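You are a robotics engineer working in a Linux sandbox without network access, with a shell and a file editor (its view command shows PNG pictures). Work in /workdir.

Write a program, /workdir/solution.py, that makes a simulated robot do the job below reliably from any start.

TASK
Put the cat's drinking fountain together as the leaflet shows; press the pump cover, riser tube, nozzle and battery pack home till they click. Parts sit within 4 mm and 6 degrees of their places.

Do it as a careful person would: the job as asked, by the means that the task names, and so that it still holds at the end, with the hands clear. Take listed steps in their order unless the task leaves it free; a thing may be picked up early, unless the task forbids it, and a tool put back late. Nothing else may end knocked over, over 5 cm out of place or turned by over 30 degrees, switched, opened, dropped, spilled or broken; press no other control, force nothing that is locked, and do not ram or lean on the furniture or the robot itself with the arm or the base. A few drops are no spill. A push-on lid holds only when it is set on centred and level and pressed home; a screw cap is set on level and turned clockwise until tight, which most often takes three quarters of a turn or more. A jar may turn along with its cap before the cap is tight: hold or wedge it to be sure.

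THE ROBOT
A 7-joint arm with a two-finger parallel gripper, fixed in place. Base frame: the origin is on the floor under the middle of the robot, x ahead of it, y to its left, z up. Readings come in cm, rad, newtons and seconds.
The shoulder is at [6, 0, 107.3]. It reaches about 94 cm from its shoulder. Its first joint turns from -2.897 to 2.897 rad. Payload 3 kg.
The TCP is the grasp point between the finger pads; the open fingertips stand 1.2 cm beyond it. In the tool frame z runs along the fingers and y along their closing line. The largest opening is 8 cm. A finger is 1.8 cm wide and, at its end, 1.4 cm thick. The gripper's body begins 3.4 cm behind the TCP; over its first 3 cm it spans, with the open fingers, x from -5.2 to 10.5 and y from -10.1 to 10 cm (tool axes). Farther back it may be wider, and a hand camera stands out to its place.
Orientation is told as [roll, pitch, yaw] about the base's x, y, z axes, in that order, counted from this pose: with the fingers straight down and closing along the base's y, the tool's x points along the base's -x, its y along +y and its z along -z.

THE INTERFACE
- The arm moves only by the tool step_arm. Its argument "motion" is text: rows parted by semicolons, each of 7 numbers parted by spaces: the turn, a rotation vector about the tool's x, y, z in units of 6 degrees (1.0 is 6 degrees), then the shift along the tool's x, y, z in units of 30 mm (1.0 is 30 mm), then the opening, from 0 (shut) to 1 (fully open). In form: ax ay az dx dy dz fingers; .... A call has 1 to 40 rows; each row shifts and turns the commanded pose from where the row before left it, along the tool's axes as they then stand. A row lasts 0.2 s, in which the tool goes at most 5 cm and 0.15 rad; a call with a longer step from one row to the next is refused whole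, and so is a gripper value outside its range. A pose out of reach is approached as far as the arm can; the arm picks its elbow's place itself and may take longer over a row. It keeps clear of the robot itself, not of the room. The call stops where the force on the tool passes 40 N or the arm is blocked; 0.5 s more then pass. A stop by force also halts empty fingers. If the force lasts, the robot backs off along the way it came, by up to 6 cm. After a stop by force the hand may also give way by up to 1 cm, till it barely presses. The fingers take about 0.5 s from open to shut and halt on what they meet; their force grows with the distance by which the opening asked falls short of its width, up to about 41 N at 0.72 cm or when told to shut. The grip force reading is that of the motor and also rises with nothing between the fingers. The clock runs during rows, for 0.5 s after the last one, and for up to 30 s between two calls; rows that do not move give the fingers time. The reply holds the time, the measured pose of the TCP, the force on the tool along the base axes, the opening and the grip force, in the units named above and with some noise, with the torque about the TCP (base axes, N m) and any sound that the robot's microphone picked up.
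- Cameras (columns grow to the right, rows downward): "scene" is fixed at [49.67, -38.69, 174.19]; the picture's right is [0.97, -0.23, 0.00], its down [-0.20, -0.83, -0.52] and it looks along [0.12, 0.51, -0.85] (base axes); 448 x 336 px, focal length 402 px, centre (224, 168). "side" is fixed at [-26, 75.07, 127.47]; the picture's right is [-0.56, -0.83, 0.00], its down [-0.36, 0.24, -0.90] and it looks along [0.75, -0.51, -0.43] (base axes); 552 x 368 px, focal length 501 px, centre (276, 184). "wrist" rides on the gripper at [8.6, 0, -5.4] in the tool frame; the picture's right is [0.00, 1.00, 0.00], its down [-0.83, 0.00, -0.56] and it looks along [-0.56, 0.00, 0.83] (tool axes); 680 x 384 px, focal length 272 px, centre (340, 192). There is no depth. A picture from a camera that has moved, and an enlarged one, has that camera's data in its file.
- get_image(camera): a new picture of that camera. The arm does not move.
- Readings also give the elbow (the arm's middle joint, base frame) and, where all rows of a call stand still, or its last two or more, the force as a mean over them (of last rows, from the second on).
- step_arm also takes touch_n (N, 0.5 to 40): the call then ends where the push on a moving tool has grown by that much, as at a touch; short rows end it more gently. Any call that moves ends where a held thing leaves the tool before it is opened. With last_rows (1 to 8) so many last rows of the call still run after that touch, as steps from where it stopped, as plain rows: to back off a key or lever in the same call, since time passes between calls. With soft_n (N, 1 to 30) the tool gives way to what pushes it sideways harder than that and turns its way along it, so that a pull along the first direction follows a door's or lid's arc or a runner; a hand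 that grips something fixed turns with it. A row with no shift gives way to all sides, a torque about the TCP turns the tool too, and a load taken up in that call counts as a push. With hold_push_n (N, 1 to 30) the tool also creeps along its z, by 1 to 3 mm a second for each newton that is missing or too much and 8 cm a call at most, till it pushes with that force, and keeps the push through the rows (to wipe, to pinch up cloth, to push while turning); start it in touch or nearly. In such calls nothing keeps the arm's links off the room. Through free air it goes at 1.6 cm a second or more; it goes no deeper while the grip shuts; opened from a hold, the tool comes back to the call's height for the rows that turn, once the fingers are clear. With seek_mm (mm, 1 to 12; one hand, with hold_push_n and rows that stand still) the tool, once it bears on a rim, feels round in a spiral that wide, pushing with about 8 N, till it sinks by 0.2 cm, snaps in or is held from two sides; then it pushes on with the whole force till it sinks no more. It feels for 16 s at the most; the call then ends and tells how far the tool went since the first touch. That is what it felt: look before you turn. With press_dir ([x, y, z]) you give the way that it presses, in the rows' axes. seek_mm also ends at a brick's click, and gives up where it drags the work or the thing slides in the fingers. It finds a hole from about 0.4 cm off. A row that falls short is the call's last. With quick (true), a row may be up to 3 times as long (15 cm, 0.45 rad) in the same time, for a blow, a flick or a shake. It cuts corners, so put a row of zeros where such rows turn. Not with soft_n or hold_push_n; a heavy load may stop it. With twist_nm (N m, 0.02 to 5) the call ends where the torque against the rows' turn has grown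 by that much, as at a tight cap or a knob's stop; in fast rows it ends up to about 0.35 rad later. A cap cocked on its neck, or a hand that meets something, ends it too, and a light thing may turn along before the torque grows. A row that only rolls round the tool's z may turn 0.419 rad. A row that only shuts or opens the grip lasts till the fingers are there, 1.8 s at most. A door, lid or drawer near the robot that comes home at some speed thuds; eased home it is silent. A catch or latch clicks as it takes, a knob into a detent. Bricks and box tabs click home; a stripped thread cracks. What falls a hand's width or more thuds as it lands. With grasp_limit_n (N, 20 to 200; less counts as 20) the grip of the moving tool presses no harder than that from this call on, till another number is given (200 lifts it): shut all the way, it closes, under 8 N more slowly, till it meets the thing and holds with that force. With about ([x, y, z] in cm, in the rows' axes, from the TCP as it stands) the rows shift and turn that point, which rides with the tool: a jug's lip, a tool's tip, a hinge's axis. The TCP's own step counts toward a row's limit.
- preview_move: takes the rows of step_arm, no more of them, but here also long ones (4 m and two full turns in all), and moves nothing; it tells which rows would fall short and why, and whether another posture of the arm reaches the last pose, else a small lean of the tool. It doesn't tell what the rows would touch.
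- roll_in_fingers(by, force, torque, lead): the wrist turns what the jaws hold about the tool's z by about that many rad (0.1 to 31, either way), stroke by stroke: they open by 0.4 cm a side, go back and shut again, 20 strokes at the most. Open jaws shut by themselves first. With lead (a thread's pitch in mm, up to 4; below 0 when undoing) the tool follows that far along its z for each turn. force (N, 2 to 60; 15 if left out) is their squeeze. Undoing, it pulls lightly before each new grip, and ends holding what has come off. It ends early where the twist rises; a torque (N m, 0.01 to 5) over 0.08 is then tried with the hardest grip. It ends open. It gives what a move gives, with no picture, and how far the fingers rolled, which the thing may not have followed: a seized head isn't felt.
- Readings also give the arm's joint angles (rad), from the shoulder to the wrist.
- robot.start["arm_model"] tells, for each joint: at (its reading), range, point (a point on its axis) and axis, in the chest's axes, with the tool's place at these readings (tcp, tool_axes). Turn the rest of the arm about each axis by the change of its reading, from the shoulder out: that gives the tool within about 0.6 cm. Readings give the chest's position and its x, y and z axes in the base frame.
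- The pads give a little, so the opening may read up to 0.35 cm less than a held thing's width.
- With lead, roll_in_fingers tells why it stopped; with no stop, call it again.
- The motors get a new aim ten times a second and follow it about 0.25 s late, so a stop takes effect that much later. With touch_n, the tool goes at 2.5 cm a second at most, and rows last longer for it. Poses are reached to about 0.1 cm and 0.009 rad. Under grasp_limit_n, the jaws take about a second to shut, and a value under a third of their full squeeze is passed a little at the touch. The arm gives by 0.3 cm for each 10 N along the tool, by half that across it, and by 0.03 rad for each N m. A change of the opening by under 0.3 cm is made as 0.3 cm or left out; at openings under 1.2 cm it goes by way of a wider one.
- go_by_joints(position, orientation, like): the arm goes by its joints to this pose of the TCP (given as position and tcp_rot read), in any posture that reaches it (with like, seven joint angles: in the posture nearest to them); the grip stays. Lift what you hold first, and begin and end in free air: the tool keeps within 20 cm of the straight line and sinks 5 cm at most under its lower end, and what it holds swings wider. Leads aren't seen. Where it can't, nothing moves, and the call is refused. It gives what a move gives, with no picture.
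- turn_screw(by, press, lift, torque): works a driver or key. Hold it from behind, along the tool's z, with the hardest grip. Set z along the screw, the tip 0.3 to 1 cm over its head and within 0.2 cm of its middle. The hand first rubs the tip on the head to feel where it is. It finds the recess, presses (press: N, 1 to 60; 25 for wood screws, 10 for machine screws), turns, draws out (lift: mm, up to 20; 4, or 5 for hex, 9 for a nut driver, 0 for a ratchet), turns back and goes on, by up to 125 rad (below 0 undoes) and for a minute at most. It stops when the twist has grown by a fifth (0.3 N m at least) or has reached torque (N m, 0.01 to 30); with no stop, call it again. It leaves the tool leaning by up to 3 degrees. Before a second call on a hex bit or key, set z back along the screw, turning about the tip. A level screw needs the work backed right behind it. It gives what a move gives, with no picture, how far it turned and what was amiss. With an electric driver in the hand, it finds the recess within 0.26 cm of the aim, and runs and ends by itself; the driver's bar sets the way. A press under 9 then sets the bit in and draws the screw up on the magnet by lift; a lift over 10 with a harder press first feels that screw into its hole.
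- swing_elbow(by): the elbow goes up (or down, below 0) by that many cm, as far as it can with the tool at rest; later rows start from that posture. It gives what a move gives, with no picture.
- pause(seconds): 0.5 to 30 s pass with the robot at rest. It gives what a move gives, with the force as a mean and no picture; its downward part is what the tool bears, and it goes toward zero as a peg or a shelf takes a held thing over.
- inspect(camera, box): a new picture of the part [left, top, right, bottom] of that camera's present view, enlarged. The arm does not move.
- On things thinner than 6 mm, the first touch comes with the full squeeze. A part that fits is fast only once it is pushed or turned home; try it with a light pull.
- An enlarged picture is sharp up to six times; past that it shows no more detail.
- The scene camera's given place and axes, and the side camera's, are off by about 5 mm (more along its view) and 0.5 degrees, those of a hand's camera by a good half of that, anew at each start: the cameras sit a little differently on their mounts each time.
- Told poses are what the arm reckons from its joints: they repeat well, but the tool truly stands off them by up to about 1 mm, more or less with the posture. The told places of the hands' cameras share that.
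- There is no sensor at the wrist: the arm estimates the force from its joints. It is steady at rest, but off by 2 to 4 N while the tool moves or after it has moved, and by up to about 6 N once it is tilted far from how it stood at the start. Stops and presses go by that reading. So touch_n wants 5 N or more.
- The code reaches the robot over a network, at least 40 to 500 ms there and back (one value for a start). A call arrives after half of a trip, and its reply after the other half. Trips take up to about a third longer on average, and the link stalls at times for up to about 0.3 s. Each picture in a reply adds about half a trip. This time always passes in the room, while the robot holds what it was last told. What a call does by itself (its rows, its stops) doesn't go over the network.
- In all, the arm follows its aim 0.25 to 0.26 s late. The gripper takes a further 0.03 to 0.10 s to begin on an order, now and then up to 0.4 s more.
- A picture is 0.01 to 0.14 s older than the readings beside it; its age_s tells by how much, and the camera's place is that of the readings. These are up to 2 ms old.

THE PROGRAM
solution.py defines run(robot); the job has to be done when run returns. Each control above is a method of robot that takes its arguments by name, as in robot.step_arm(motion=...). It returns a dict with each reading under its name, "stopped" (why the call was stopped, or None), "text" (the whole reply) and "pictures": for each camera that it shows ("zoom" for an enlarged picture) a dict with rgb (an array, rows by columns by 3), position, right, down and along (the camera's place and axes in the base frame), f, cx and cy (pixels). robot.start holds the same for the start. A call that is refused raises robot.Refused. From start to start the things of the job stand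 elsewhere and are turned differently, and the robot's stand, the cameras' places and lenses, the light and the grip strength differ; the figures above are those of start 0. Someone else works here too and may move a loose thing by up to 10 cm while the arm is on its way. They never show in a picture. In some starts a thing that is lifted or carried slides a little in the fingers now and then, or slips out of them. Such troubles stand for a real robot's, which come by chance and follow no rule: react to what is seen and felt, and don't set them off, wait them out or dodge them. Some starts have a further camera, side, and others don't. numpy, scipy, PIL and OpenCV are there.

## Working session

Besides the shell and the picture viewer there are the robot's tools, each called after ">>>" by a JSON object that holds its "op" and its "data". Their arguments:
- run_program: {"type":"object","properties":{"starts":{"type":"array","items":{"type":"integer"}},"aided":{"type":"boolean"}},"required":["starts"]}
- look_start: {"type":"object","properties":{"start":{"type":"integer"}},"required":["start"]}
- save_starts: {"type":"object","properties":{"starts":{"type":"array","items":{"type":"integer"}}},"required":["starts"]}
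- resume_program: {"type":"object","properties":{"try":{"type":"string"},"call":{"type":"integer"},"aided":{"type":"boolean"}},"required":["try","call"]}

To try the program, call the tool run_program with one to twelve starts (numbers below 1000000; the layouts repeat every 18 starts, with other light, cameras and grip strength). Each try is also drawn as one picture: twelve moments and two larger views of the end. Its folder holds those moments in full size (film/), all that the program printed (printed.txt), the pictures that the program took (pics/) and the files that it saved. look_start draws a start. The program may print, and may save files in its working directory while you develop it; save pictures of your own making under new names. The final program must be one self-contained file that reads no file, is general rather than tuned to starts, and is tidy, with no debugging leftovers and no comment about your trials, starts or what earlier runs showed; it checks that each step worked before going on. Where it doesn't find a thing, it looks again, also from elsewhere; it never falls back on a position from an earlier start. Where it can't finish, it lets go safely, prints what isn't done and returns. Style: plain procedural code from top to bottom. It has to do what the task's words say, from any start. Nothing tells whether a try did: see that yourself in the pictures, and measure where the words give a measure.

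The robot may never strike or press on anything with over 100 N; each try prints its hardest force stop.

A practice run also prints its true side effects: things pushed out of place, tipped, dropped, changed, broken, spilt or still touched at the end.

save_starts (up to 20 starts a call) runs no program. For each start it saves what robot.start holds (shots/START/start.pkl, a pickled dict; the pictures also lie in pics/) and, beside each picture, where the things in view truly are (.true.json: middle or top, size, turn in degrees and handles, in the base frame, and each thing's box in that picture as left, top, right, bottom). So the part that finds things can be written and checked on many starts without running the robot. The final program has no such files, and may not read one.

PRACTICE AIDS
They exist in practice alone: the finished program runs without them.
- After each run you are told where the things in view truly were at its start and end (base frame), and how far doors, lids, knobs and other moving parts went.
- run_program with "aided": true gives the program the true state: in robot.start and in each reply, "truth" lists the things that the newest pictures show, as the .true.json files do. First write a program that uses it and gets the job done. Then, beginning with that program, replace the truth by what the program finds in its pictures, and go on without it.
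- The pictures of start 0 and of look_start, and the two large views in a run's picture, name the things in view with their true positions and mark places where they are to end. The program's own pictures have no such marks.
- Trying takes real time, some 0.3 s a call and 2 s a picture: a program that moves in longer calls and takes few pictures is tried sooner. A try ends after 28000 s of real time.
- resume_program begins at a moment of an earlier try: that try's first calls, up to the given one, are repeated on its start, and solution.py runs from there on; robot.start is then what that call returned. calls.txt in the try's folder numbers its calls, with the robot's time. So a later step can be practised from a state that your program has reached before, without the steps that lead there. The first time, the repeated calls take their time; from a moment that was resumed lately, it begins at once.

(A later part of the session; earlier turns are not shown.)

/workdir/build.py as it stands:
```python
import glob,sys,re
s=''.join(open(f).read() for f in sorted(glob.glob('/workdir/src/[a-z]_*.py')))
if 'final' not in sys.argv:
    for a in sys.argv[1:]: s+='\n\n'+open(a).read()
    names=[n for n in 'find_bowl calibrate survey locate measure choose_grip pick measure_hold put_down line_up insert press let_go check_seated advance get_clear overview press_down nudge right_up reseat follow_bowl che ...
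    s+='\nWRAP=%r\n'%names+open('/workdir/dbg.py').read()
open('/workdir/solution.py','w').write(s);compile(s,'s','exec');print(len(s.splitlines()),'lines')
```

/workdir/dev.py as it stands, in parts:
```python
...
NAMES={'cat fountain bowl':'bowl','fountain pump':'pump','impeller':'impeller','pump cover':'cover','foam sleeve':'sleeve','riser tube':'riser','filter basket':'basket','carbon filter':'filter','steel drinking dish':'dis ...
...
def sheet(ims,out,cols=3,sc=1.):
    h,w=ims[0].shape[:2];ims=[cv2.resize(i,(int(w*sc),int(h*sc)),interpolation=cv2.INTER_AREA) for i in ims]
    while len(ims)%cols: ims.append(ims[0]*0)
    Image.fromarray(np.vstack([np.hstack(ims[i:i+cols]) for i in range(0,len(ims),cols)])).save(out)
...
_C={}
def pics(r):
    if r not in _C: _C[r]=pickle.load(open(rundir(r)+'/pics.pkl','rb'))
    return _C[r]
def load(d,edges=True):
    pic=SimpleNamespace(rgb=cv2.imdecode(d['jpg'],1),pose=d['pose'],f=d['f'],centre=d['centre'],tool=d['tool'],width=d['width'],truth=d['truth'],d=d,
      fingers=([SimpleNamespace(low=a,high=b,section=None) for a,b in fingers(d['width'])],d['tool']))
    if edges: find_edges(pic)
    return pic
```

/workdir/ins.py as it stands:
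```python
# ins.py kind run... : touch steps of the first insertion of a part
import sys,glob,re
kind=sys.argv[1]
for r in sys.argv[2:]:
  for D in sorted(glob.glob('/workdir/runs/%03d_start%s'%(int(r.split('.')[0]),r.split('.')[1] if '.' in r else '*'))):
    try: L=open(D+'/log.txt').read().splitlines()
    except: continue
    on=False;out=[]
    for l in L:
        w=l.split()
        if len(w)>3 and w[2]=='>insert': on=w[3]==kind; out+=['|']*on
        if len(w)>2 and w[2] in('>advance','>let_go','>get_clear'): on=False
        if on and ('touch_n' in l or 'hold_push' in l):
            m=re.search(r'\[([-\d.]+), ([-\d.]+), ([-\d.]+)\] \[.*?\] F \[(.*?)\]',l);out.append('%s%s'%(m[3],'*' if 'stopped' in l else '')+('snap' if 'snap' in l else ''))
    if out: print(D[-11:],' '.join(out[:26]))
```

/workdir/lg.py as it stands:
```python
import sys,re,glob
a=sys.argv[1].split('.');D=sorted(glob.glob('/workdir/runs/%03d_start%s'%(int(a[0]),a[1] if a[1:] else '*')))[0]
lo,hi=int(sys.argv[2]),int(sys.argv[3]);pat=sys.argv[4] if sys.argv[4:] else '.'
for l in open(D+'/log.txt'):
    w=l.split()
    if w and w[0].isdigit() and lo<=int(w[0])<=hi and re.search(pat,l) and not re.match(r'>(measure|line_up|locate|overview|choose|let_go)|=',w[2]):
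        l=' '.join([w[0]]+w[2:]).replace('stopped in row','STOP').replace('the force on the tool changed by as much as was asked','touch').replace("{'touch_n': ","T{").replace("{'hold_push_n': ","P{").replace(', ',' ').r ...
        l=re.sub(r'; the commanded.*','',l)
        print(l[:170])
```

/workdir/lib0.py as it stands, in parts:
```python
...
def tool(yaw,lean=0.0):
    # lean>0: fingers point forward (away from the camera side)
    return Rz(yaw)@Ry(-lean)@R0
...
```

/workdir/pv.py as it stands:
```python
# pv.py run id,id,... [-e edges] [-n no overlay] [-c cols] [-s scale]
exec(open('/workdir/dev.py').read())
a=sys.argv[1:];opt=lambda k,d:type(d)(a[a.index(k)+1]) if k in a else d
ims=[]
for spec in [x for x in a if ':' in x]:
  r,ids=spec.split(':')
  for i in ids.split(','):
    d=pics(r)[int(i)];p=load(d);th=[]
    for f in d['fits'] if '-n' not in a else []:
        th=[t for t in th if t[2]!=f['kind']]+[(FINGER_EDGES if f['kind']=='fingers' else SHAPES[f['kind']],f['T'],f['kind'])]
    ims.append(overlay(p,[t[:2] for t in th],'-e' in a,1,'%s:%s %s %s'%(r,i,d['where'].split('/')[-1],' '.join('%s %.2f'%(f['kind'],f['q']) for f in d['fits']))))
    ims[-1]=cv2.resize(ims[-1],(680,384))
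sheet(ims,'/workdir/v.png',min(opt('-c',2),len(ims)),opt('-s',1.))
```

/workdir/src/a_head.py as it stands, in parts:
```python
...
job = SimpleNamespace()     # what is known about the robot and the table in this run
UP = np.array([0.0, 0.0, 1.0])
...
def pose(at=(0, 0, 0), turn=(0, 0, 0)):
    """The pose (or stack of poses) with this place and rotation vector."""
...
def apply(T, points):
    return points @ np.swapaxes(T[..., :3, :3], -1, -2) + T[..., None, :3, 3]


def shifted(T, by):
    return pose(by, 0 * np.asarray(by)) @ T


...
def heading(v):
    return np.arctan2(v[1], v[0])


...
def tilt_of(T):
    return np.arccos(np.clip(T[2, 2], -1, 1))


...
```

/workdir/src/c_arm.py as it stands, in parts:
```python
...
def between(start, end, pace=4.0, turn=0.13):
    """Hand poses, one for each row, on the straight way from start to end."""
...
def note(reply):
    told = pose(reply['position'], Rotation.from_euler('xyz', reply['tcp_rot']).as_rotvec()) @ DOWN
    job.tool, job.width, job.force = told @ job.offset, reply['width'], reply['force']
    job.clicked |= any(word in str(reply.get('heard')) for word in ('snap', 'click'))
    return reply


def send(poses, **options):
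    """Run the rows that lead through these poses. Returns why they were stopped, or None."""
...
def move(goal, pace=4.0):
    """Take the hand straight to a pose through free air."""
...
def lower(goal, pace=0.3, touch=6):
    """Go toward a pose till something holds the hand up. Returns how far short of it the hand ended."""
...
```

>>> {"op": "resume_program", "data": {"try": "019_start15", "call": 292}}

```text
start 15: the program ran to its end; ended at 350 s after 4 calls; force stops 0; side effects: wj basket is still touched; picture: runs/039_start15/film.png
truly, at the start (base frame, cm): cat fountain bowl middle [42.2, 51.1, 78.2], turned -38.0 degrees; fountain pump middle [13.5, 47.5, 75.3], turned 5.0 degrees; impeller middle [46.9, 68.7, 75.3], turned -152.0 degrees; foam sleeve middle [7.9, 62.2, 75.7], turned -19.0 degrees; filter basket middle [25.5, 81.0, 75.7], turned -24.0 degrees; carbon filter middle [55.0, 22.1, 74.8], turned -50.0 degrees; carbon filter middle [42.6, 27.6, 74.8], turned -164.0 degrees; carbon filter middle [72.8, 17.2, 74.8], turned -75.0 degrees; steel drinking dish middle [81.5, 32.2, 75.1], turned 12.0 degrees; flower spout middle [53.5, 62.7, 74.8], turned -33.0 degrees; pump cover middle [31.2, 62.7, 75.6], turned 72.0 degrees; riser tube middle [26.0, 48.9, 74.9], turned -54.0 degrees; nozzle middle [30.4, 36.2, 74.8], turned 86.0 degrees; battery pack middle [59.2, 37.5, 75.0], turned -132.0 degrees; small drying block middle [15.8, 58.9, 74.8], turned -45.0 degrees
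truly, at the end (base frame, cm): cat fountain bowl middle [42.2, 51.1, 78.2], turned -38.0 degrees; foam sleeve middle [40.8, 52.2, 76.7], turned -77.0 degrees; filter basket middle [40.7, 52.2, 85.8], turned -37.0 degrees; carbon filter middle [55.0, 22.1, 74.8], turned -50.0 degrees; carbon filter middle [42.6, 27.6, 74.8], turned -164.0 degrees; carbon filter middle [72.8, 17.2, 74.8], turned -75.0 degrees; steel drinking dish middle [81.5, 32.2, 75.1], turned 12.0 degrees; flower spout middle [53.5, 62.7, 74.8], turned -33.0 degrees; riser tube middle [40.7, 52.3, 82.7], turned 28.0 degrees; nozzle middle [30.4, 36.2, 74.8], turned 86.0 degrees; battery pack middle [59.2, 37.5, 75.0], turned -132.0 degrees; small drying block middle [15.8, 58.9, 74.8], turned -45.0 degrees; fountain leaflet middle [63.3, 73.4, 87.3], turned -45.0 degrees
1.52/24 P1.59/23 P3.59/3
calls 4 pics 0 cpu 0 t 350.2
```

```bash
cd /workdir
cat > x_grid.py <<'E'
def run(robot):
    job.robot, job.offset, job.mount_error, job.clicked = robot, np.eye(4), np.eye(4), False
    note(robot.start);job.aim, job.opening, job.held = job.tool, 0, None
    job.shoulder=np.array([6,0,107.3])
    top=job.tool;axis=pose((*apply(top,np.array([[0,0,0.3]]))[0,:2],86.1))
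    at=lambda a,d:shifted(axis@pose(turn=np.radians(a)*UP)@inv(axis)@top,-d*UP)
    out=[]
    def say(w): out.append('%s:%.2f/%.0f'%(w,top[2,3]-job.tool[2,3],job.force[2]))
    for k in range(3):
        short=lower(at(0,5),0.2);say('L')
        if short<0.3: break
        d=top[2,3]-job.tool[2,3]
        for deep in (1.0,1.3,1.6,1.8):
            s=send([at(0,d+deep-0.2),at(0,d+deep)]+[at(a,d+deep) for a in (6,12,18,24,30,24,18,12,6,0,-6,-12,-18,-24,-30,-24,-18,-12,-6,0)]);say(deep)
            if top[2,3]-job.tool[2,3]>d+deep-0.3 or s: break
    print(*out)
E
python3 build.py x_grid.py
```

```text
1368 lines
```

>>> {"op": "resume_program", "data": {"try": "019_start12", "call": 255}}

```text
start 12: the program ran to its end; ended at 372 s after 14 calls; force stops 0; side effects: wj basket is still touched; picture: runs/040_start12/film.png
truly, at the start (base frame, cm): cat fountain bowl middle [19.1, 66.3, 78.2], turned 106.0 degrees; fountain pump middle [29.7, 46.2, 75.3], turned 36.0 degrees; impeller middle [-21.9, 62.2, 75.3], turned -161.0 degrees; foam sleeve middle [15.8, 43.3, 75.7], turned 81.0 degrees; filter basket middle [-3.4, 70.8, 75.7], turned -5.0 degrees; carbon filter middle [47.1, 50.4, 74.8], turned 61.0 degrees; carbon filter middle [35.1, 57.1, 74.8], turned -126.0 degrees; carbon filter middle [73.1, 47.5, 74.8], turned -140.0 degrees; steel drinking dish middle [62.2, 65.0, 75.1], turned 85.0 degrees; flower spout middle [61.1, 46.7, 74.8], turned -117.0 degrees; pump cover middle [-18.7, 52.6, 75.6], turned 17.0 degrees; riser tube middle [0.9, 53.5, 74.9], turned -118.0 degrees; nozzle middle [13.0, 49.8, 74.8], turned -55.0 degrees; battery pack middle [37.8, 66.3, 75.0], turned 102.0 degrees; small drying block middle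 [-0.5, 47.8, 74.8], turned 0.0 degrees
truly, at the end (base frame, cm): cat fountain bowl middle [19.1, 66.3, 78.2], turned 106.0 degrees; foam sleeve middle [19.6, 64.6, 76.7], turned 93.0 degrees; filter basket middle [19.4, 64.5, 84.8], turned -7.0 degrees; carbon filter middle [47.1, 50.4, 74.8], turned 61.0 degrees; carbon filter middle [35.1, 57.1, 74.8], turned -126.0 degrees; carbon filter middle [73.1, 47.5, 74.8], turned -140.0 degrees; steel drinking dish middle [62.2, 65.0, 75.1], turned 85.0 degrees; flower spout middle [61.1, 46.7, 74.8], turned -117.0 degrees; riser tube middle [19.5, 64.5, 82.7], turned 44.0 degrees; nozzle middle [13.0, 49.8, 74.8], turned -55.0 degrees; battery pack middle [37.8, 66.3, 75.0], turned 102.0 degrees; fountain leaflet middle [17.4, 91.7, 87.3], turned 3.0 degrees; small drying block middle [-0.5, 47.8, 74.8], turned 0.0 degrees
L:1.27/3 1.0:1.31/19 1.3:1.34/22 1.6:1.44/24 1.8:1.62/26 L:1.64/2 1.0:1.67/18 1.3:1.71/21 1.6:3.23/-1 L:3.36/3 1.0:4.42/1
calls 14 pics 0 cpu 0 t 372.1
```

>>> {"op": "resume_program", "data": {"try": "019_start9", "call": 366}}

```text
start 9: the program ran to its end; ended at 500 s after 1 calls; force stops 0; side effects: wj basket is still touched; picture: runs/041_start9/film.png
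truly, at the start (base frame, cm): cat fountain bowl middle [58.9, -26.9, 78.2], turned -93.0 degrees; fountain pump middle [32.6, -14.1, 75.3], turned 125.0 degrees; impeller middle [29.2, 0.7, 75.3], turned 50.0 degrees; foam sleeve middle [42.1, 10.2, 75.7], turned 150.0 degrees; filter basket middle [60.1, -2.8, 75.7], turned -159.0 degrees; carbon filter middle [33.2, -38.6, 74.8], turned -101.0 degrees; carbon filter middle [32.0, -28.1, 74.8], turned -143.0 degrees; carbon filter middle [36.4, -58.9, 74.8], turned 70.0 degrees; steel drinking dish middle [61.7, -52.0, 75.1], turned -86.0 degrees; flower spout middle [32.0, -48.9, 74.8], turned -166.0 degrees; pump cover middle [43.9, -14.0, 75.6], turned 93.0 degrees; riser tube middle [40.6, 19.9, 74.9], turned 57.0 degrees; nozzle middle [44.7, -34.8, 74.8], turned -144.0 degrees; battery pack middle [41.5, -45.1, 75.0], turned -9.0 degrees; small drying block middle [37.8, 0.5, 74.8], turned -90.0 degrees; fountain leaflet middle [83.0, -29.0, 87.3], turned -89.0 degrees
truly, at the end (base frame, cm): cat fountain bowl middle [58.9, -26.9, 78.2], turned -93.0 degrees; filter basket middle [59.1, -24.9, 84.0], turned 147.0 degrees; carbon filter middle [33.2, -38.6, 74.8], turned -101.0 degrees; carbon filter middle [32.0, -28.1, 74.8], turned -143.0 degrees; carbon filter middle [36.4, -58.9, 74.8], turned 70.0 degrees; steel drinking dish middle [61.7, -52.0, 75.1], turned -86.0 degrees; flower spout middle [32.0, -48.9, 74.8], turned -166.0 degrees; riser tube middle [59.0, -25.0, 82.7], turned -48.0 degrees; nozzle middle [44.7, -34.8, 74.8], turned -144.0 degrees; battery pack middle [41.5, -45.1, 75.0], turned -9.0 degrees; fountain leaflet middle [83.0, -29.0, 87.3], turned -89.0 degrees; small drying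 block middle [37.8, 0.5, 74.8], turned -90.0 degrees
L:4.90/1
calls 1 pics 0 cpu 0 t 499.5
```

>>> {"op": "resume_program", "data": {"try": "019_start15", "call": 292}}

```text
start 15: the program ran to its end; ended at 414 s after 18 calls; force stops 0; side effects: wj basket is still touched; picture: runs/042_start15/film.png
truly, at the start (base frame, cm): cat fountain bowl middle [42.2, 51.1, 78.2], turned -38.0 degrees; fountain pump middle [13.5, 47.5, 75.3], turned 5.0 degrees; impeller middle [46.9, 68.7, 75.3], turned -152.0 degrees; foam sleeve middle [7.9, 62.2, 75.7], turned -19.0 degrees; filter basket middle [25.5, 81.0, 75.7], turned -24.0 degrees; carbon filter middle [55.0, 22.1, 74.8], turned -50.0 degrees; carbon filter middle [42.6, 27.6, 74.8], turned -164.0 degrees; carbon filter middle [72.8, 17.2, 74.8], turned -75.0 degrees; steel drinking dish middle [81.5, 32.2, 75.1], turned 12.0 degrees; flower spout middle [53.5, 62.7, 74.8], turned -33.0 degrees; pump cover middle [31.2, 62.7, 75.6], turned 72.0 degrees; riser tube middle [26.0, 48.9, 74.9], turned -54.0 degrees; nozzle middle [30.4, 36.2, 74.8], turned 86.0 degrees; battery pack middle [59.2, 37.5, 75.0], turned -132.0 degrees; small drying block middle [15.8, 58.9, 74.8], turned -45.0 degrees
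truly, at the end (base frame, cm): cat fountain bowl middle [42.2, 51.1, 78.2], turned -38.0 degrees; foam sleeve middle [40.8, 52.2, 76.7], turned -78.0 degrees; filter basket middle [40.7, 52.1, 87.4], turned -39.0 degrees; carbon filter middle [55.0, 22.1, 74.8], turned -50.0 degrees; carbon filter middle [42.6, 27.6, 74.8], turned -164.0 degrees; carbon filter middle [72.8, 17.2, 74.8], turned -75.0 degrees; steel drinking dish middle [81.5, 32.2, 75.1], turned 12.0 degrees; flower spout middle [53.5, 62.7, 74.8], turned -33.0 degrees; pump cover middle [40.8, 52.1, 78.4], turned -16.0 degrees; riser tube middle [40.9, 52.0, 82.6], turned 38.0 degrees; nozzle middle [30.4, 36.2, 74.8], turned 86.0 degrees; battery pack middle [59.2, 37.5, 75.0], turned -132.0 degrees; small drying block middle [15.8, 58.9, 74.8], turned -45.0 degrees; fountain leaflet middle [63.3, 73.4, 87.3], turned -45.0 degrees
L:1.44/1 1.0:1.51/17 1.3:1.73/20 1.6:1.90/24 1.8:1.97/25 L:1.94/2 1.0:2.03/18 1.3:2.08/23 1.6:2.29/25 1.8:2.34/27 L:2.31/2 1.0:2.33/21 1.3:2.35/25 1.6:2.39/30 1.8:2.52/30
calls 18 pics 0 cpu 0 t 414.1
```

```bash
cd /workdir && cat > t8.py <<'E'
exec(open('/workdir/dev.py').read())
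for r in '16.0 16.2 16.3 16.4 16.5 19.6 19.11 19.16 19.9 19.12 19.15'.split():
    P=pics(r);out=[]
    for i,d in enumerate(P):
        t={NAMES[x['name']]:x for x in d['truth'] or []}
        for f in d['fits'][:1]:
            k=f['kind']
            if k in t and ((k=='riser' and tilt_of(f['T'])<.3) or (k in('basket','dish','flower','nozzle') and 'line_up' in d['where'] and not any(o.startswith(k[0]) for o in out))):
                e=(np.degrees(heading(f['T'][:3,0]))-t[k]['yaw']+15)%30-15
                if k in('riser','basket'): out.append('%s%s:%.0f'%(k[0],d['where'].split('/')[-1][0],e))
    print(r,*out)
    _C.clear()
E
python3 t8.py
```

```text
16.0 rm:14 rm:14 rm:14 rm:15 rc:-14 bm:-0
16.2 rm:-14 rm:-14 rm:-14 rm:-14 rm:-14 rc:15 bm:0
16.3 rm:7 rm:6 rm:6 rm:7 rc:7 bm:1
16.4 rm:14 rm:14 rm:14 rm:14 rm:15 rc:-14 bm:0
16.5 rm:-13 rm:-14 rm:-14 rm:-14 rm:-14 rc:15 bm:0
19.6 rm:9 rm:8 rm:8 rm:12 rm:12 rc:13 bm:-0
19.11 rm:13 rm:14 rm:14 rm:14 rc:-15 bm:1
19.16 rm:-13 rm:-14 rm:-14 rm:-14 rc:15 bm:0
19.9 rm:-13 rm:-13 rm:-13 rm:-14 rm:-14 rm:-14 rc:-15 bm:0
19.12 rm:-15 rm:-15 rm:-15 rm:15 rm:15 rc:15 bm:-0
19.15 rm:-6 rm:-6 rm:-6 rm:-6 rc:-6 bm:0
```

```bash
cd /workdir
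cat > x_grid.py <<'E'
def run(robot):
    job.robot, job.offset, job.mount_error, job.clicked = robot, np.eye(4), np.eye(4), False
    note(robot.start);job.aim, job.opening, job.held = job.tool, 0, None
    job.shoulder=np.array([6,0,107.3])
    top=job.tool;axis=pose((*apply(top,np.array([[0,0,0.3]]))[0,:2],86.1))
    at=lambda a,d:shifted(axis@pose(turn=np.radians(a)*UP)@inv(axis)@top,-d*UP)
    out=[];good=15 if top[0,3]<30 or top[0,3]>50 else 6
    for a in (0,-30,0,-30,2,-32,-2,-28,4,-34,-4,-26,6,-36,-6,-24,8,-8,10,-10):
        move(at(good+a,0.3),1.0)
        s=send(between(job.aim,at(good+a,2.2),0.2),touch_n=5);out.append('%d:%.2f%s'%(a,top[2,3]-job.tool[2,3],'*' if s else ''))
        if s: break
        send(between(job.aim,at(good+a,0.3),0.5))
    print(*out)
E
python3 build.py x_grid.py
```

```text
1365 lines
```

>>> {"op": "resume_program", "data": {"try": "019_start12", "call": 255}}

```text
start 12: the program ran to its end; ended at 332 s after 5 calls; force stops 0; side effects: wj basket is still touched; picture: runs/043_start12/film.png
truly, at the start (base frame, cm): cat fountain bowl middle [19.1, 66.3, 78.2], turned 106.0 degrees; fountain pump middle [29.7, 46.2, 75.3], turned 36.0 degrees; impeller middle [-21.9, 62.2, 75.3], turned -161.0 degrees; foam sleeve middle [15.8, 43.3, 75.7], turned 81.0 degrees; filter basket middle [-3.4, 70.8, 75.7], turned -5.0 degrees; carbon filter middle [47.1, 50.4, 74.8], turned 61.0 degrees; carbon filter middle [35.1, 57.1, 74.8], turned -126.0 degrees; carbon filter middle [73.1, 47.5, 74.8], turned -140.0 degrees; steel drinking dish middle [62.2, 65.0, 75.1], turned 85.0 degrees; flower spout middle [61.1, 46.7, 74.8], turned -117.0 degrees; pump cover middle [-18.7, 52.6, 75.6], turned 17.0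 degrees; riser tube middle [0.9, 53.5, 74.9], turned -118.0 degrees; nozzle middle [13.0, 49.8, 74.8], turned -55.0 degrees; battery pack middle [37.8, 66.3, 75.0], turned 102.0 degrees; small drying block middle [-0.5, 47.8, 74.8], turned 0.0 degrees
truly, at the end (base frame, cm): cat fountain bowl middle [19.1, 66.3, 78.2], turned 106.0 degrees; foam sleeve middle [19.7, 64.6, 76.7], turned 94.0 degrees; filter basket middle [19.3, 64.6, 87.9], turned -29.0 degrees; carbon filter middle [47.1, 50.4, 74.8], turned 61.0 degrees; carbon filter middle [35.1, 57.1, 74.8], turned -126.0 degrees; carbon filter middle [73.1, 47.5, 74.8], turned -140.0 degrees; steel drinking dish middle [62.2, 65.0, 75.1], turned 85.0 degrees; flower spout middle [61.1, 46.7, 74.8], turned -117.0 degrees; pump cover middle [19.7, 64.5, 78.9], turned -55.0 degrees; riser tube middle [19.5, 64.6, 83.2], turned 2.0 degrees; nozzle middle [13.0, 49.8, 74.8], turned -55.0 degrees; battery pack middle [37.8, 66.3, 75.0], turned 102.0 degrees; fountain leaflet middle [17.4, 91.7, 87.3], turned 3.0 degrees; small drying block middle [-0.5, 47.8, 74.8], turned 0.0 degrees
0:2.09 -30:0.91*
calls 5 pics 0 cpu 0 t 332.1
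```

>>> {"op": "resume_program", "data": {"try": "019_start9", "call": 366}}

```text
start 9: the program ran to its end; ended at 616 s after 62 calls; force stops 0; side effects: wj basket is still touched; picture: runs/044_start9/film.png
truly, at the start (base frame, cm): cat fountain bowl middle [58.9, -26.9, 78.2], turned -93.0 degrees; fountain pump middle [32.6, -14.1, 75.3], turned 125.0 degrees; impeller middle [29.2, 0.7, 75.3], turned 50.0 degrees; foam sleeve middle [42.1, 10.2, 75.7], turned 150.0 degrees; filter basket middle [60.1, -2.8, 75.7], turned -159.0 degrees; carbon filter middle [33.2, -38.6, 74.8], turned -101.0 degrees; carbon filter middle [32.0, -28.1, 74.8], turned -143.0 degrees; carbon filter middle [36.4, -58.9, 74.8], turned 70.0 degrees; steel drinking dish middle [61.7, -52.0, 75.1], turned -86.0 degrees; flower spout middle [32.0, -48.9, 74.8], turned -166.0 degrees; pump cover middle [43.9, -14.0, 75.6], turned 93.0 degrees; riser tube middle [40.6, 19.9, 74.9], turned 57.0 degrees; nozzle middle [44.7, -34.8, 74.8], turned -144.0 degrees; battery pack middle [41.5, -45.1, 75.0], turned -9.0 degrees; small drying block middle [37.8, 0.5, 74.8], turned -90.0 degrees; fountain leaflet middle [83.0, -29.0, 87.3], turned -89.0 degrees
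truly, at the end (base frame, cm): cat fountain bowl middle [58.9, -26.9, 78.2], turned -93.0 degrees; foam sleeve middle [59.0, -25.1, 76.7], turned 129.0 degrees; filter basket middle [59.0, -25.1, 88.5], turned 152.0 degrees; carbon filter middle [33.2, -38.6, 74.8], turned -101.0 degrees; carbon filter middle [32.0, -28.1, 74.8], turned -143.0 degrees; carbon filter middle [36.4, -58.9, 74.8], turned 70.0 degrees; steel drinking dish middle [61.7, -52.0, 75.1], turned -86.0 degrees; flower spout middle [32.0, -48.9, 74.8], turned -166.0 degrees; pump cover middle [59.0, -25.0, 78.4], turned 109.0 degrees; riser tube middle [59.0, -25.0, 82.7], turned -48.0 degrees; nozzle middle [44.7, -34.8, 74.8], turned -144.0 degrees; battery pack middle [41.5, -45.1, 75.0], turned -9.0 degrees; fountain leaflet middle [83.0, -29.0, 87.3], turned -89.0 degrees; small drying block middle [37.8, 0.5, 74.8], turned -90.0 degrees
0:2.16 -30:2.21 0:2.28 -30:2.25 2:2.23 -32:2.27 -2:2.15 -28:2.18 4:2.14 -34:2.19 -4:2.23 -26:2.25 6:2.27 -36:2.29 -6:2.37 -24:2.13 8:2.19 -8:2.20 10:2.18 -10:2.25
calls 62 pics 0 cpu 0 t 616.1
```

>>> {"op": "resume_program", "data": {"try": "019_start15", "call": 292}}

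```text
start 15: the program ran to its end; ended at 360 s after 9 calls; force stops 0; side effects: wj basket is still touched; picture: runs/045_start15/film.png
truly, at the start (base frame, cm): cat fountain bowl middle [42.2, 51.1, 78.2], turned -38.0 degrees; fountain pump middle [13.5, 47.5, 75.3], turned 5.0 degrees; impeller middle [46.9, 68.7, 75.3], turned -152.0 degrees; foam sleeve middle [7.9, 62.2, 75.7], turned -19.0 degrees; filter basket middle [25.5, 81.0, 75.7], turned -24.0 degrees; carbon filter middle [55.0, 22.1, 74.8], turned -50.0 degrees; carbon filter middle [42.6, 27.6, 74.8], turned -164.0 degrees; carbon filter middle [72.8, 17.2, 74.8], turned -75.0 degrees; steel drinking dish middle [81.5, 32.2, 75.1], turned 12.0 degrees; flower spout middle [53.5, 62.7, 74.8], turned -33.0 degrees; pump cover middle [31.2, 62.7, 75.6], turned 72.0 degrees; riser tube middle [26.0, 48.9, 74.9], turned -54.0 degrees; nozzle middle [30.4, 36.2, 74.8], turned 86.0 degrees; battery pack middle [59.2, 37.5, 75.0], turned -132.0 degrees; small drying block middle [15.8, 58.9, 74.8], turned -45.0 degrees
truly, at the end (base frame, cm): cat fountain bowl middle [42.2, 51.1, 78.2], turned -38.0 degrees; foam sleeve middle [40.8, 52.3, 76.7], turned -71.0 degrees; filter basket middle [40.6, 52.1, 88.1], turned -32.0 degrees; carbon filter middle [55.0, 22.1, 74.8], turned -50.0 degrees; carbon filter middle [42.6, 27.6, 74.8], turned -164.0 degrees; carbon filter middle [72.8, 17.2, 74.8], turned -75.0 degrees; steel drinking dish middle [81.5, 32.2, 75.1], turned 12.0 degrees; flower spout middle [53.5, 62.7, 74.8], turned -33.0 degrees; riser tube middle [40.8, 52.1, 83.0], turned 6.0 degrees; nozzle middle [30.4, 36.2, 74.8], turned 86.0 degrees; battery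 pack middle [59.2, 37.5, 75.0], turned -132.0 degrees; small drying block middle [15.8, 58.9, 74.8], turned -45.0 degrees; fountain leaflet middle [63.3, 73.4, 87.3], turned -45.0 degrees
0:2.15 -30:2.21 0:0.89*
calls 9 pics 0 cpu 0 t 359.8
```

```bash
cd /workdir
for k in pump impeller cover sleeve riser filter dish flower nozzle battery; do echo "== $k"; python3 ins.py $k 16 17 18 19 | sed 's|^/*0||; s|_start|.|' | cut -c1-150 | awk '{printf "%s ; ", $0}' | cut -c1-1100; echo; done
cat > t8.py <<'E'
exec(open('/workdir/dev.py').read())
for r in '16.0 16.2 16.3 16.4 16.5 19.6 19.11 19.16 19.9 19.12 19.15'.split():
    P=pics(r)
    for i,d in enumerate(P):
        t={NAMES[x['name']]:x for x in d['truth'] or []}
        if d['held']=='riser' and 'line_up' in d['where']:
            h=np.degrees(heading(d['tool'][:3,0]));print(r,'w',d['width'],'true-hand %.0f'%((t['riser']['yaw']-h+15)%30-15),'est-hand %.0f'%((np.degrees(heading(d['fits'][0]['T'][:3,0]))-h+15)%30-15));break
    _C.clear()
E
python3 t8.py
```

```text
== pump
16.0 | 79.08 ; 16.1 | 79.1 ; 16.2 | 79.1 ; 16.3 | 79.19 ; 16.4 | 79.2 ; 16.5 | 79.18 ; 19.10 | 79.21 ; 19.11 | 79.19 ; 19.12 | 79.16 ; 19.14 | 79.09 ; 19.15 | 79.14 ; 19.16 | 79.17 ; 19.6 | 79.14 ; 19.9 | 79.06 ; 

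== impeller
16.0 | 79.33 ; 16.2 | 79.19 ; 16.3 | 79.13 ; 16.4 | 79.42 ; 16.5 | 79.23 ; 19.10 | 79.2 ; 19.11 | 79.31* ; 19.12 | 79.16 ; 19.15 | 79.14 ; 19.16 | 79.27 ; 19.6 | 79.29 ; 19.9 | 79.01 ; 

== cover
16.0 | 80.32* 80.29 80.27 80.19snap ; 16.2 | 80.26* 80.21 80.11snap ; 16.3 | 80.32* 80.27 80.28 80.17snap ; 16.4 | 80.47* 80.39 80.22snap ; 16.5 | 80.36* 80.31 80.2snap ; 19.10 | 80.43* 80.4 80.28snap ; 19.11 | 80.27 80.23 80.14snap ; 19.12 | 80.34 80.31 80.23snap ; 19.15 | 80.28 80.26 80.14snap ; 19.16 | 80.34* 80.32 80.26 80.25 80.14snap ; 19.6 | 80.34* 80.3 80.2snap ; 19.9 | 80.42 80.39 80.29snap ; 

== sleeve
16.0 | 79.11 ; 16.2 | 79.26 ; 16.3 | 79.09 ; 16.4 | 79.2 ; 16.5 | 79.33 ; 19.10 | ; 19.11 | 79.15 ; 19.12 | 79.08 ; 19.15 | 79.12 ; 19.16 | 79.42* 79.24 ; 19.6 | 79.19 ; 19.9 | 79.18 ; 

== riser
16.0 | 85.56* 85.53 85.53 85.42snap ; 16.2 | 85.52* 85.49 85.48 85.39snap ; 16.3 | 85.5* 85.49 85.36snap ; 16.4 | 85.61* 85.48snap ; 16.5 | 85.6* 85.58 85.45snap ; 19.11 | 85.53 85.5 85.49 85.35snap ; 19.12 | 85.71 85.69 85.68 85.57snap ; 19.15 | 85.42 85.39 85.31snap ; 19.16 | 85.48 85.44 85.34snap ; 19.6 | 85.54* 85.51 85.49 85.37snap ; 19.9 | 85.51* 85.47 85.45 85.35snap ; 

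== filter
16.0 | 81.85 | 81.89 | 81.58 ; 16.2 | 81.77* | 81.83 | 81.86* ; 16.3 | 81.9 | 81.62* | 81.9 ; 16.4 | 81.71 | 81.94 | 82.05* 82.02* 82.11* 81.96* ; 16.5 | 81.7* | 81.99 81.96 | 81.95* ; 19.11 | 82.06 82.3* 82.31* 82.38 | 82.27* 82.0 | 82.06 ; 19.16 | 81.87* | 81.91 | 81.86 ; 19.6 | 82.12* 81.95 | 81.99 | 82.18 | 82.03 ; 

== dish
16.0 | 84.92* 83.84* ; 16.2 | 83.64* ; 16.3 | 84.81* 83.78 ; 16.4 | 83.92* ; 16.5 | 84.93* 83.84* ; 19.11 | | 83.96 ; 19.16 | 83.87 ; 19.6 | 84.92* 84.92* 84.94* 84.94* 83.94 ; 

== flower
16.0 | 85.71* ; 16.2 | 85.69* ; 16.3 | 85.69* ; 16.4 | 85.72 ; 16.5 | 85.72* ; 19.11 | 85.97 ; 19.16 | 85.81 ; 19.6 | 86.66* 85.78 ; 

== nozzle
16.0 | 87.78* 87.48 87.03snap ; 16.2 | 87.84* 87.56 87.48 87.02snap ; 16.3 | 87.8* 87.51 87.05snap ; 16.4 | 87.8* 87.49 87.12snap ; 16.5 | 87.82* 87.53 87.09snap ; 19.11 | 87.85* 87.84* 87.22snap ; 19.16 | 87.77* 87.75* 87.63 87.41 87.02snap ; 19.6 | 87.83* 87.81* 87.69 87.45 87.04snap ; 

== battery
16.2 | 83.25* 83.42* 83.46* 83.43* 83.36* 83.35* 83.41* 83.42* | 83.33* 83.35* 83.33* 83.31* 83.32* 83.32* 83.31* 83.31* | 83.37* 83.37* 83.35* 83.37* ; 16.3 | 83.4* 83.39* 83.4* 83.4* 83.41* 83.38* 83.39* 83.38* | 83.44* 83.41* 83.42* 83.4* 83.43* 83.42* 83.42* 83.42* | 83.44* 83.43* 83.44* 83.29* 83. ; 18.0 | 82.37* 81.61* 81.62* 81.5 81.45 80.72snap ; 18.2 | 82.96* 82.75* 82.32* 82.26* 82.21 82.12 81.34snap ; 19.11 | 82.64* 82.35* 82.0* 81.86* 81.85* 81.68 81.56 80.86snap ; 19.16 | 82.99* 83.03* 83.11* 83.12* 83.09* 83.09* 82.55* 82.44* 83.25* 83.24* 82.55* 82.41* 81.67* 81.66* 81.6 81.55 80.75snap ; 19.6 | 83.15* 83.09* 82.62* 82.42* 81.72* 81.72* 81.65 81.57 80.82snap ; 

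16.0 w 1.34 true-hand -15 est-hand -0
16.2 w 1.36 true-hand 14 est-hand -0
16.3 w 1.4 true-hand -7 est-hand 0
16.4 w 1.36 true-hand -14 est-hand -0
16.5 w 1.35 true-hand 14 est-hand -0
19.6 w 1.37 true-hand -12 est-hand 0
19.11 w 1.37 true-hand -14 est-hand -0
19.16 w 1.36 true-hand 14 est-hand -0
19.9 w 1.35 true-hand 14 est-hand 0
19.12 w 1.35 true-hand -15 est-hand -0
19.15 w 1.38 true-hand 7 est-hand 0
```

```bash
cd /workdir && python3 lg.py 19.10 131 148 | cut -c1-150; echo; python3 lg.py 19.11 384 397 | cut -c1-150; echo;  python3 lg.py 19.11 485 499 | cut -c1-150; echo; python3 lg.py 19.15 268 272 | cut -c1-150
```

```text
131 grip True ([45.83 17.23 77.61 -0.0 -0.0 0.0 0.12] (7.1 5.6))
131 >pick sleeve
132 step 4 [45.62 17.23 82.5] [0.005 0.002 0.524] F [-0.8 0.3 1.8] w 7.09 0.0
133 fit#35 sleeve q0.88 d [-0.02 -0.02 0 ] [ 0 0 -0.] ERR [0.0 -0.1 0.01] tilt 0.0/0
134 step 1 [45.68 17.23 80.57] [-0.002 -0.002 0.524] F [-0.1 0.2 1.4] w 7.09 0.0
135 step 6 T{7} [45.64 17.24 77.58] [-0.002 -0.002 0.524] F [-1.2 0.1 1.5] w 7.09 0.0
136 step 1 [45.65 17.24 77.6] [-0.002 -0.004 0.524] F [-1.0 0.3 1.8] w 5.44 0.8
137 step 3 [45.67 17.21 80.04] [-0.002 -0.004 0.524] F [-1.0 0.7 -0.8] w 5.44 1.5
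137 >insert sleeve
139 step 2 [45.61 17.16 87.93] [0.0 -0.003 0.522] F [0.0 0.6 0.3] w 5.44 0.8
140 step 11 [48.59 -25.45 87.99] [-0.003 -0.001 -0.644] F [-0.5 0.7 -0.1] w 5.4 0.1
141 step 1 [48.71 -25.44 84.02] [-0.005 -0.001 -0.644] F [-1.0 0.0 0.5] w 5.4 0.0
142 fit#36 sleeve q0.15 d [ 0.56 -0.03 0.36] [ 0.2 16.8 0 ] ERR [0.17 4.71 3.9] tilt 17.0/90
142 ! it is not in the fingers as it should be
142 ! it is not in the fingers as it should be
142 ! it is not in the fingers as it should be
142 ! it is not in the fingers as it should be
142 >get_clear
143 step 1 [48.66 -25.44 84.03] [-0.003 -0.001 -0.644] F [-0.6 -0.8 -0.1] w 6.41 0.1
144 step 4 [48.64 -25.43 89.02] [-0.003 -0.003 -0.644] F [-1.1 1.7 -0.4] w 6.41 0.1
144 >advance sleeve
146 step 11 [46.74 17.88 94.78] [-0.007 0.452 0.405] F [-2.1 0.6 0.8] w 7.99 0.1
148 Traceback (most recent call last):

384 step 1 [45.36 67.68 79.19] [0.002 -0.148 1.043] F [-0.5 -3.2 1.3] w 4.48 0.0
385 step 7 T{7} [45.39 67.67 76.0] [0.002 -0.148 1.043] F [-0.6 -1.9 1.8] w 4.48 0.1
386 step 1 [45.38 67.68 76.03] [0.002 -0.149 1.052] F [0.0 -2.2 1.7] w 2.96 24.2
387 step 3 [45.45 67.68 78.52] [0.002 -0.147 1.052] F [-0.8 -1.8 -2.4] w 2.96 24.8
387 >insert dish
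389 step 3 [45.47 67.65 90.24] [0.002 -0.152 1.052] F [0.8 -2.6 -0.2] w 0.0 17.3 STOP 3: the held thing left the tool
389 ! it slipped out of the fingers
389 ! it slipped out of the fingers
389 >get_clear
390 step 1 [45.47 67.68 90.28] [0.002 -0.152 1.052] F [0.5 -2.6 -0.3] w 0.99 0.1
391 step 4 [45.45 67.66 95.19] [0.002 -0.152 1.052] F [-0.3 -1.5 1.3] w 0.99 0.1
391 >advance dish
393 step 3 [41.05 60.24 96.34] [-0.001 0.026 1.044] F [0.1 -3.0 -0.4] w 8.02 0.1
395 fit#92 dish q0.78 d [ 0.05 0.02 0 ] [0 0 0.] ERR [-0.1 -0.03 -0.01] tilt 0.0/0
396 grip True ([45.48 67.93 76.09 0.0 -0.15 0.0 0.0] (4.5 3.0))
396 >pick dish
397 step 5 [45.39 67.99 81.15] [0.0 -0.147 1.051] F [0.6 -1.6 0.5] w 4.48 0.0

485 step 7 T{7} [42.84 39.85 75.53] [0.002 -0.26 1.305] F [0.0 -0.5 0.6] w 5.81 0.1
486 step 1 [42.84 39.84 75.54] [0.002 -0.26 1.305] F [0.0 -0.3 0.6] w 3.99 24.6
487 step 3 [42.79 39.81 78.07] [0.002 -0.26 1.305] F [-0.4 -0.1 -3.2] w 3.99 24.9
488 step 2 [42.77 39.8 82.08] [0.002 -0.26 1.305] F [-0.2 -1.9 -1.7] w 3.99 24.6
489 fit#113 battery q0.92 d [ 0 -0.11 0.03] [0 0.1 1. ] ERR [-0.08 -0.06 -0.05] tilt 89.9/90
489 >put_down
491 step 17 [41.99 42.03 82.39] [0.416 1.142 0.257] F [0.2 -0.3 -1.0] w 0.0 14.2 STOP 16: the held thing left the tool
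491 ! it slipped out of the fingers
491 ! it slipped out of the fingers
491 >get_clear
492 step 1 [41.95 42.03 82.37] [0.419 1.142 0.262] F [0.0 -0.6 -0.6] w 0.99 0.1
493 step 4 [41.96 41.99 87.4] [0.419 1.142 0.26] F [-2.2 0.8 -1.6] w 0.99 0.0
493 >advance battery
495 step 10 [44.32 43.21 94.05] [0.001 0.45 0.843] F [-1.0 -2.9 -0.9] w 8.02 0.1
498 step 3 [37.73 50.51 93.98] [-0.003 0.45 1.004] F [0.4 -3.0 -0.4] w 8.02 0.1

268 step 1 [25.48 80.54 76.88] [-0.003 -0.447 1.422] F [0.0 0.3 0.2] w 2.1 28.6
269 step 3 [25.46 80.55 79.38] [-0.003 -0.447 1.422] F [0.1 1.2 -0.6] w 2.1 28.3
269 >insert basket
271 step 3 [25.42 80.58 91.33] [-0.002 -0.449 1.422] F [-0.5 1.1 1.9] w 0.0 19.4 thud STOP 3: the held thing left the tool
271 ! it slipped out of the fingers
271 ! it slipped out of the fingers
271 >get_clear
272 step 1 [25.41 80.58 91.33] [-0.002 -0.447 1.422] F [-0.4 1.0 1.8] w 0.99 0.0
```

```bash
cd /workdir && python3 lg.py 19.14 62 73 | cut -c1-150; python3 - <<'E'
exec(open('/workdir/dev.py').read())
for r in ('19.14','19.10'):
  for i,d in enumerate(pics(r)):
    if (r=='19.14' and 15<i<22) or (r=='19.10' and i>33): print(r,i,d['where'][-25:],[(t['centre'],t['tilt'],t['yaw']) for t in d['truth'] if t['name']==('impeller' if r=='19.14' else 'foam sleeve')])
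E
python3 pv.py 19.10:35,36 19.14:18,19 -s 0.8
```

```text
62 fit#17 pump q0.75 d [-0.01 -0.11 0.02] [ 0.3 0.8 0 ] ERR [0.02 -0.02 0.03] tilt 0.9/0
62 fit#17 pump q0.77 d [ 0.04 -0.01 0 ] [ 0 0 -0.] ERR [0.04 -0.02 0.01] tilt 0.0/0
62 >advance impeller
64 step 1 [17.65 58.03 85.83] [0.009 0.005 1.496] F [-1.2 1.3 -0.5] w 7.98 0.1
65 step 5 [17.5 43.89 94.27] [0.005 0.443 1.321] F [-0.3 0.7 -0.6] w 7.98 0.0
67 fit#19 impeller q0.59 d [ 0.02 -0.07 0 ] [ 0 0 29.2] ERR [-0.03 -0.07 0.01] tilt 0.0/0
68 grip True ([17.47 42.43 77.26 -0.0 -0.0 0.0 -0.01] (3.3 1.8))
68 >pick impeller
69 step 4 [17.48 42.32 82.6] [0.0 0.005 1.297] F [0.9 1.0 0.6] w 3.31 0.1
70 step 1 [17.49 42.32 82.22] [0.0 0.003 1.297] F [2.4 -0.4 0.1] w 3.31 0.1
71 fit#20 impeller q0.00 d [0 0 0.] [ 0 0 -0.] ERR [7.07 -5.07 0.51] tilt 0.0/77
71 ! it is no longer where it was
71 ! it is no longer where it was
71 >get_clear
72 step 1 [17.47 42.35 82.24] [-0.004 -0.003 1.297] F [1.5 -0.2 0.5] w 4.32 0.1
73 step 4 [17.47 42.33 87.24] [-0.004 -0.005 1.297] F [1.7 1.0 -2.8] w 4.32 0.1
73 >advance impeller
19.14 16 sert/line_up/measure_hold [([17.5, 42.5, 75.3], 0, -91.0)]
19.14 17 advance/check_seated [([17.5, 42.5, 75.3], 0, -91.0)]
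19.14 18 advance/locate/overview [([17.5, 42.5, 75.3], 0, -91.0)]
19.14 19 advance/locate/measure [([17.5, 42.5, 75.3], 0, -91.0)]
19.14 20 advance/pick/measure [([10.4, 47.5, 74.8], 77, -114.0)]
19.14 21 advance/locate/overview [([10.4, 47.5, 74.8], 77, -114.0)]
19.10 34 advance/locate/measure [([45.8, 17.3, 75.7], 0, 9.0)]
19.10 35 advance/pick/measure [([45.8, 17.3, 75.7], 0, 9.0)]
19.10 36 sert/line_up/measure_hold [([48.5, -30.2, 77.8], 90, 1.0)]
19.10 37 advance/locate/overview [([48.5, -30.2, 77.8], 90, 1.0)]
19.10 38 advance/locate/measure [([48.5, -30.2, 77.8], 90, 1.0)]
```

View /workdir/v.png

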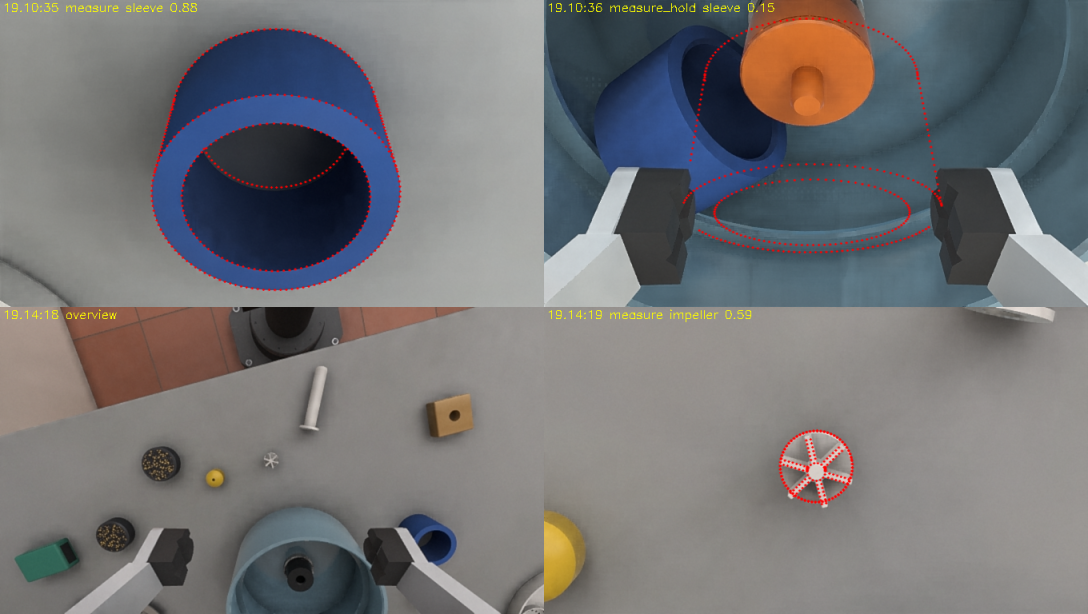

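```bash
cd /workdir && ls runs/019_start17/pics | sed -n 7,12p; cat runs/019_start17/pics/$(ls runs/019_start17/pics | sed -n 7p) | head -c 500; python3 - <<'E'
exec(open('/workdir/dev.py').read())
ims=[]
for r,ks in (('17',(9,10,11)),('13',(9,10,11))):
    f=sorted(x for x in glob.glob('/workdir/runs/019_start%s/pics/*.png'%r) if '/000_' not in x)
    ims+=[cv2.resize(cv2.imread(f[k])[...,::-1],(680,384)) for k in ks[:2]]
ims.append(load(pics('19.14')[21],False).rgb);ims.append(cv2.resize(ims[-1][60:200,150:400],(680,384)))
sheet(ims,'v.png',2,.85)
E
```

```text
003_wrist.json
003_wrist.png
006_wrist.json
006_wrist.png
010_wrist.json
010_wrist.png
{"position": [22.96, 45.72, 115.51], "right": [-0.9379, 0.3469, 0.0082], "down": [0.3443, 0.9275, 0.1459], "along": [0.043, 0.1397, -0.9893], "f": 271.8, "cx": 340.0, "cy": 192.0, "age_s": 0.108}
```

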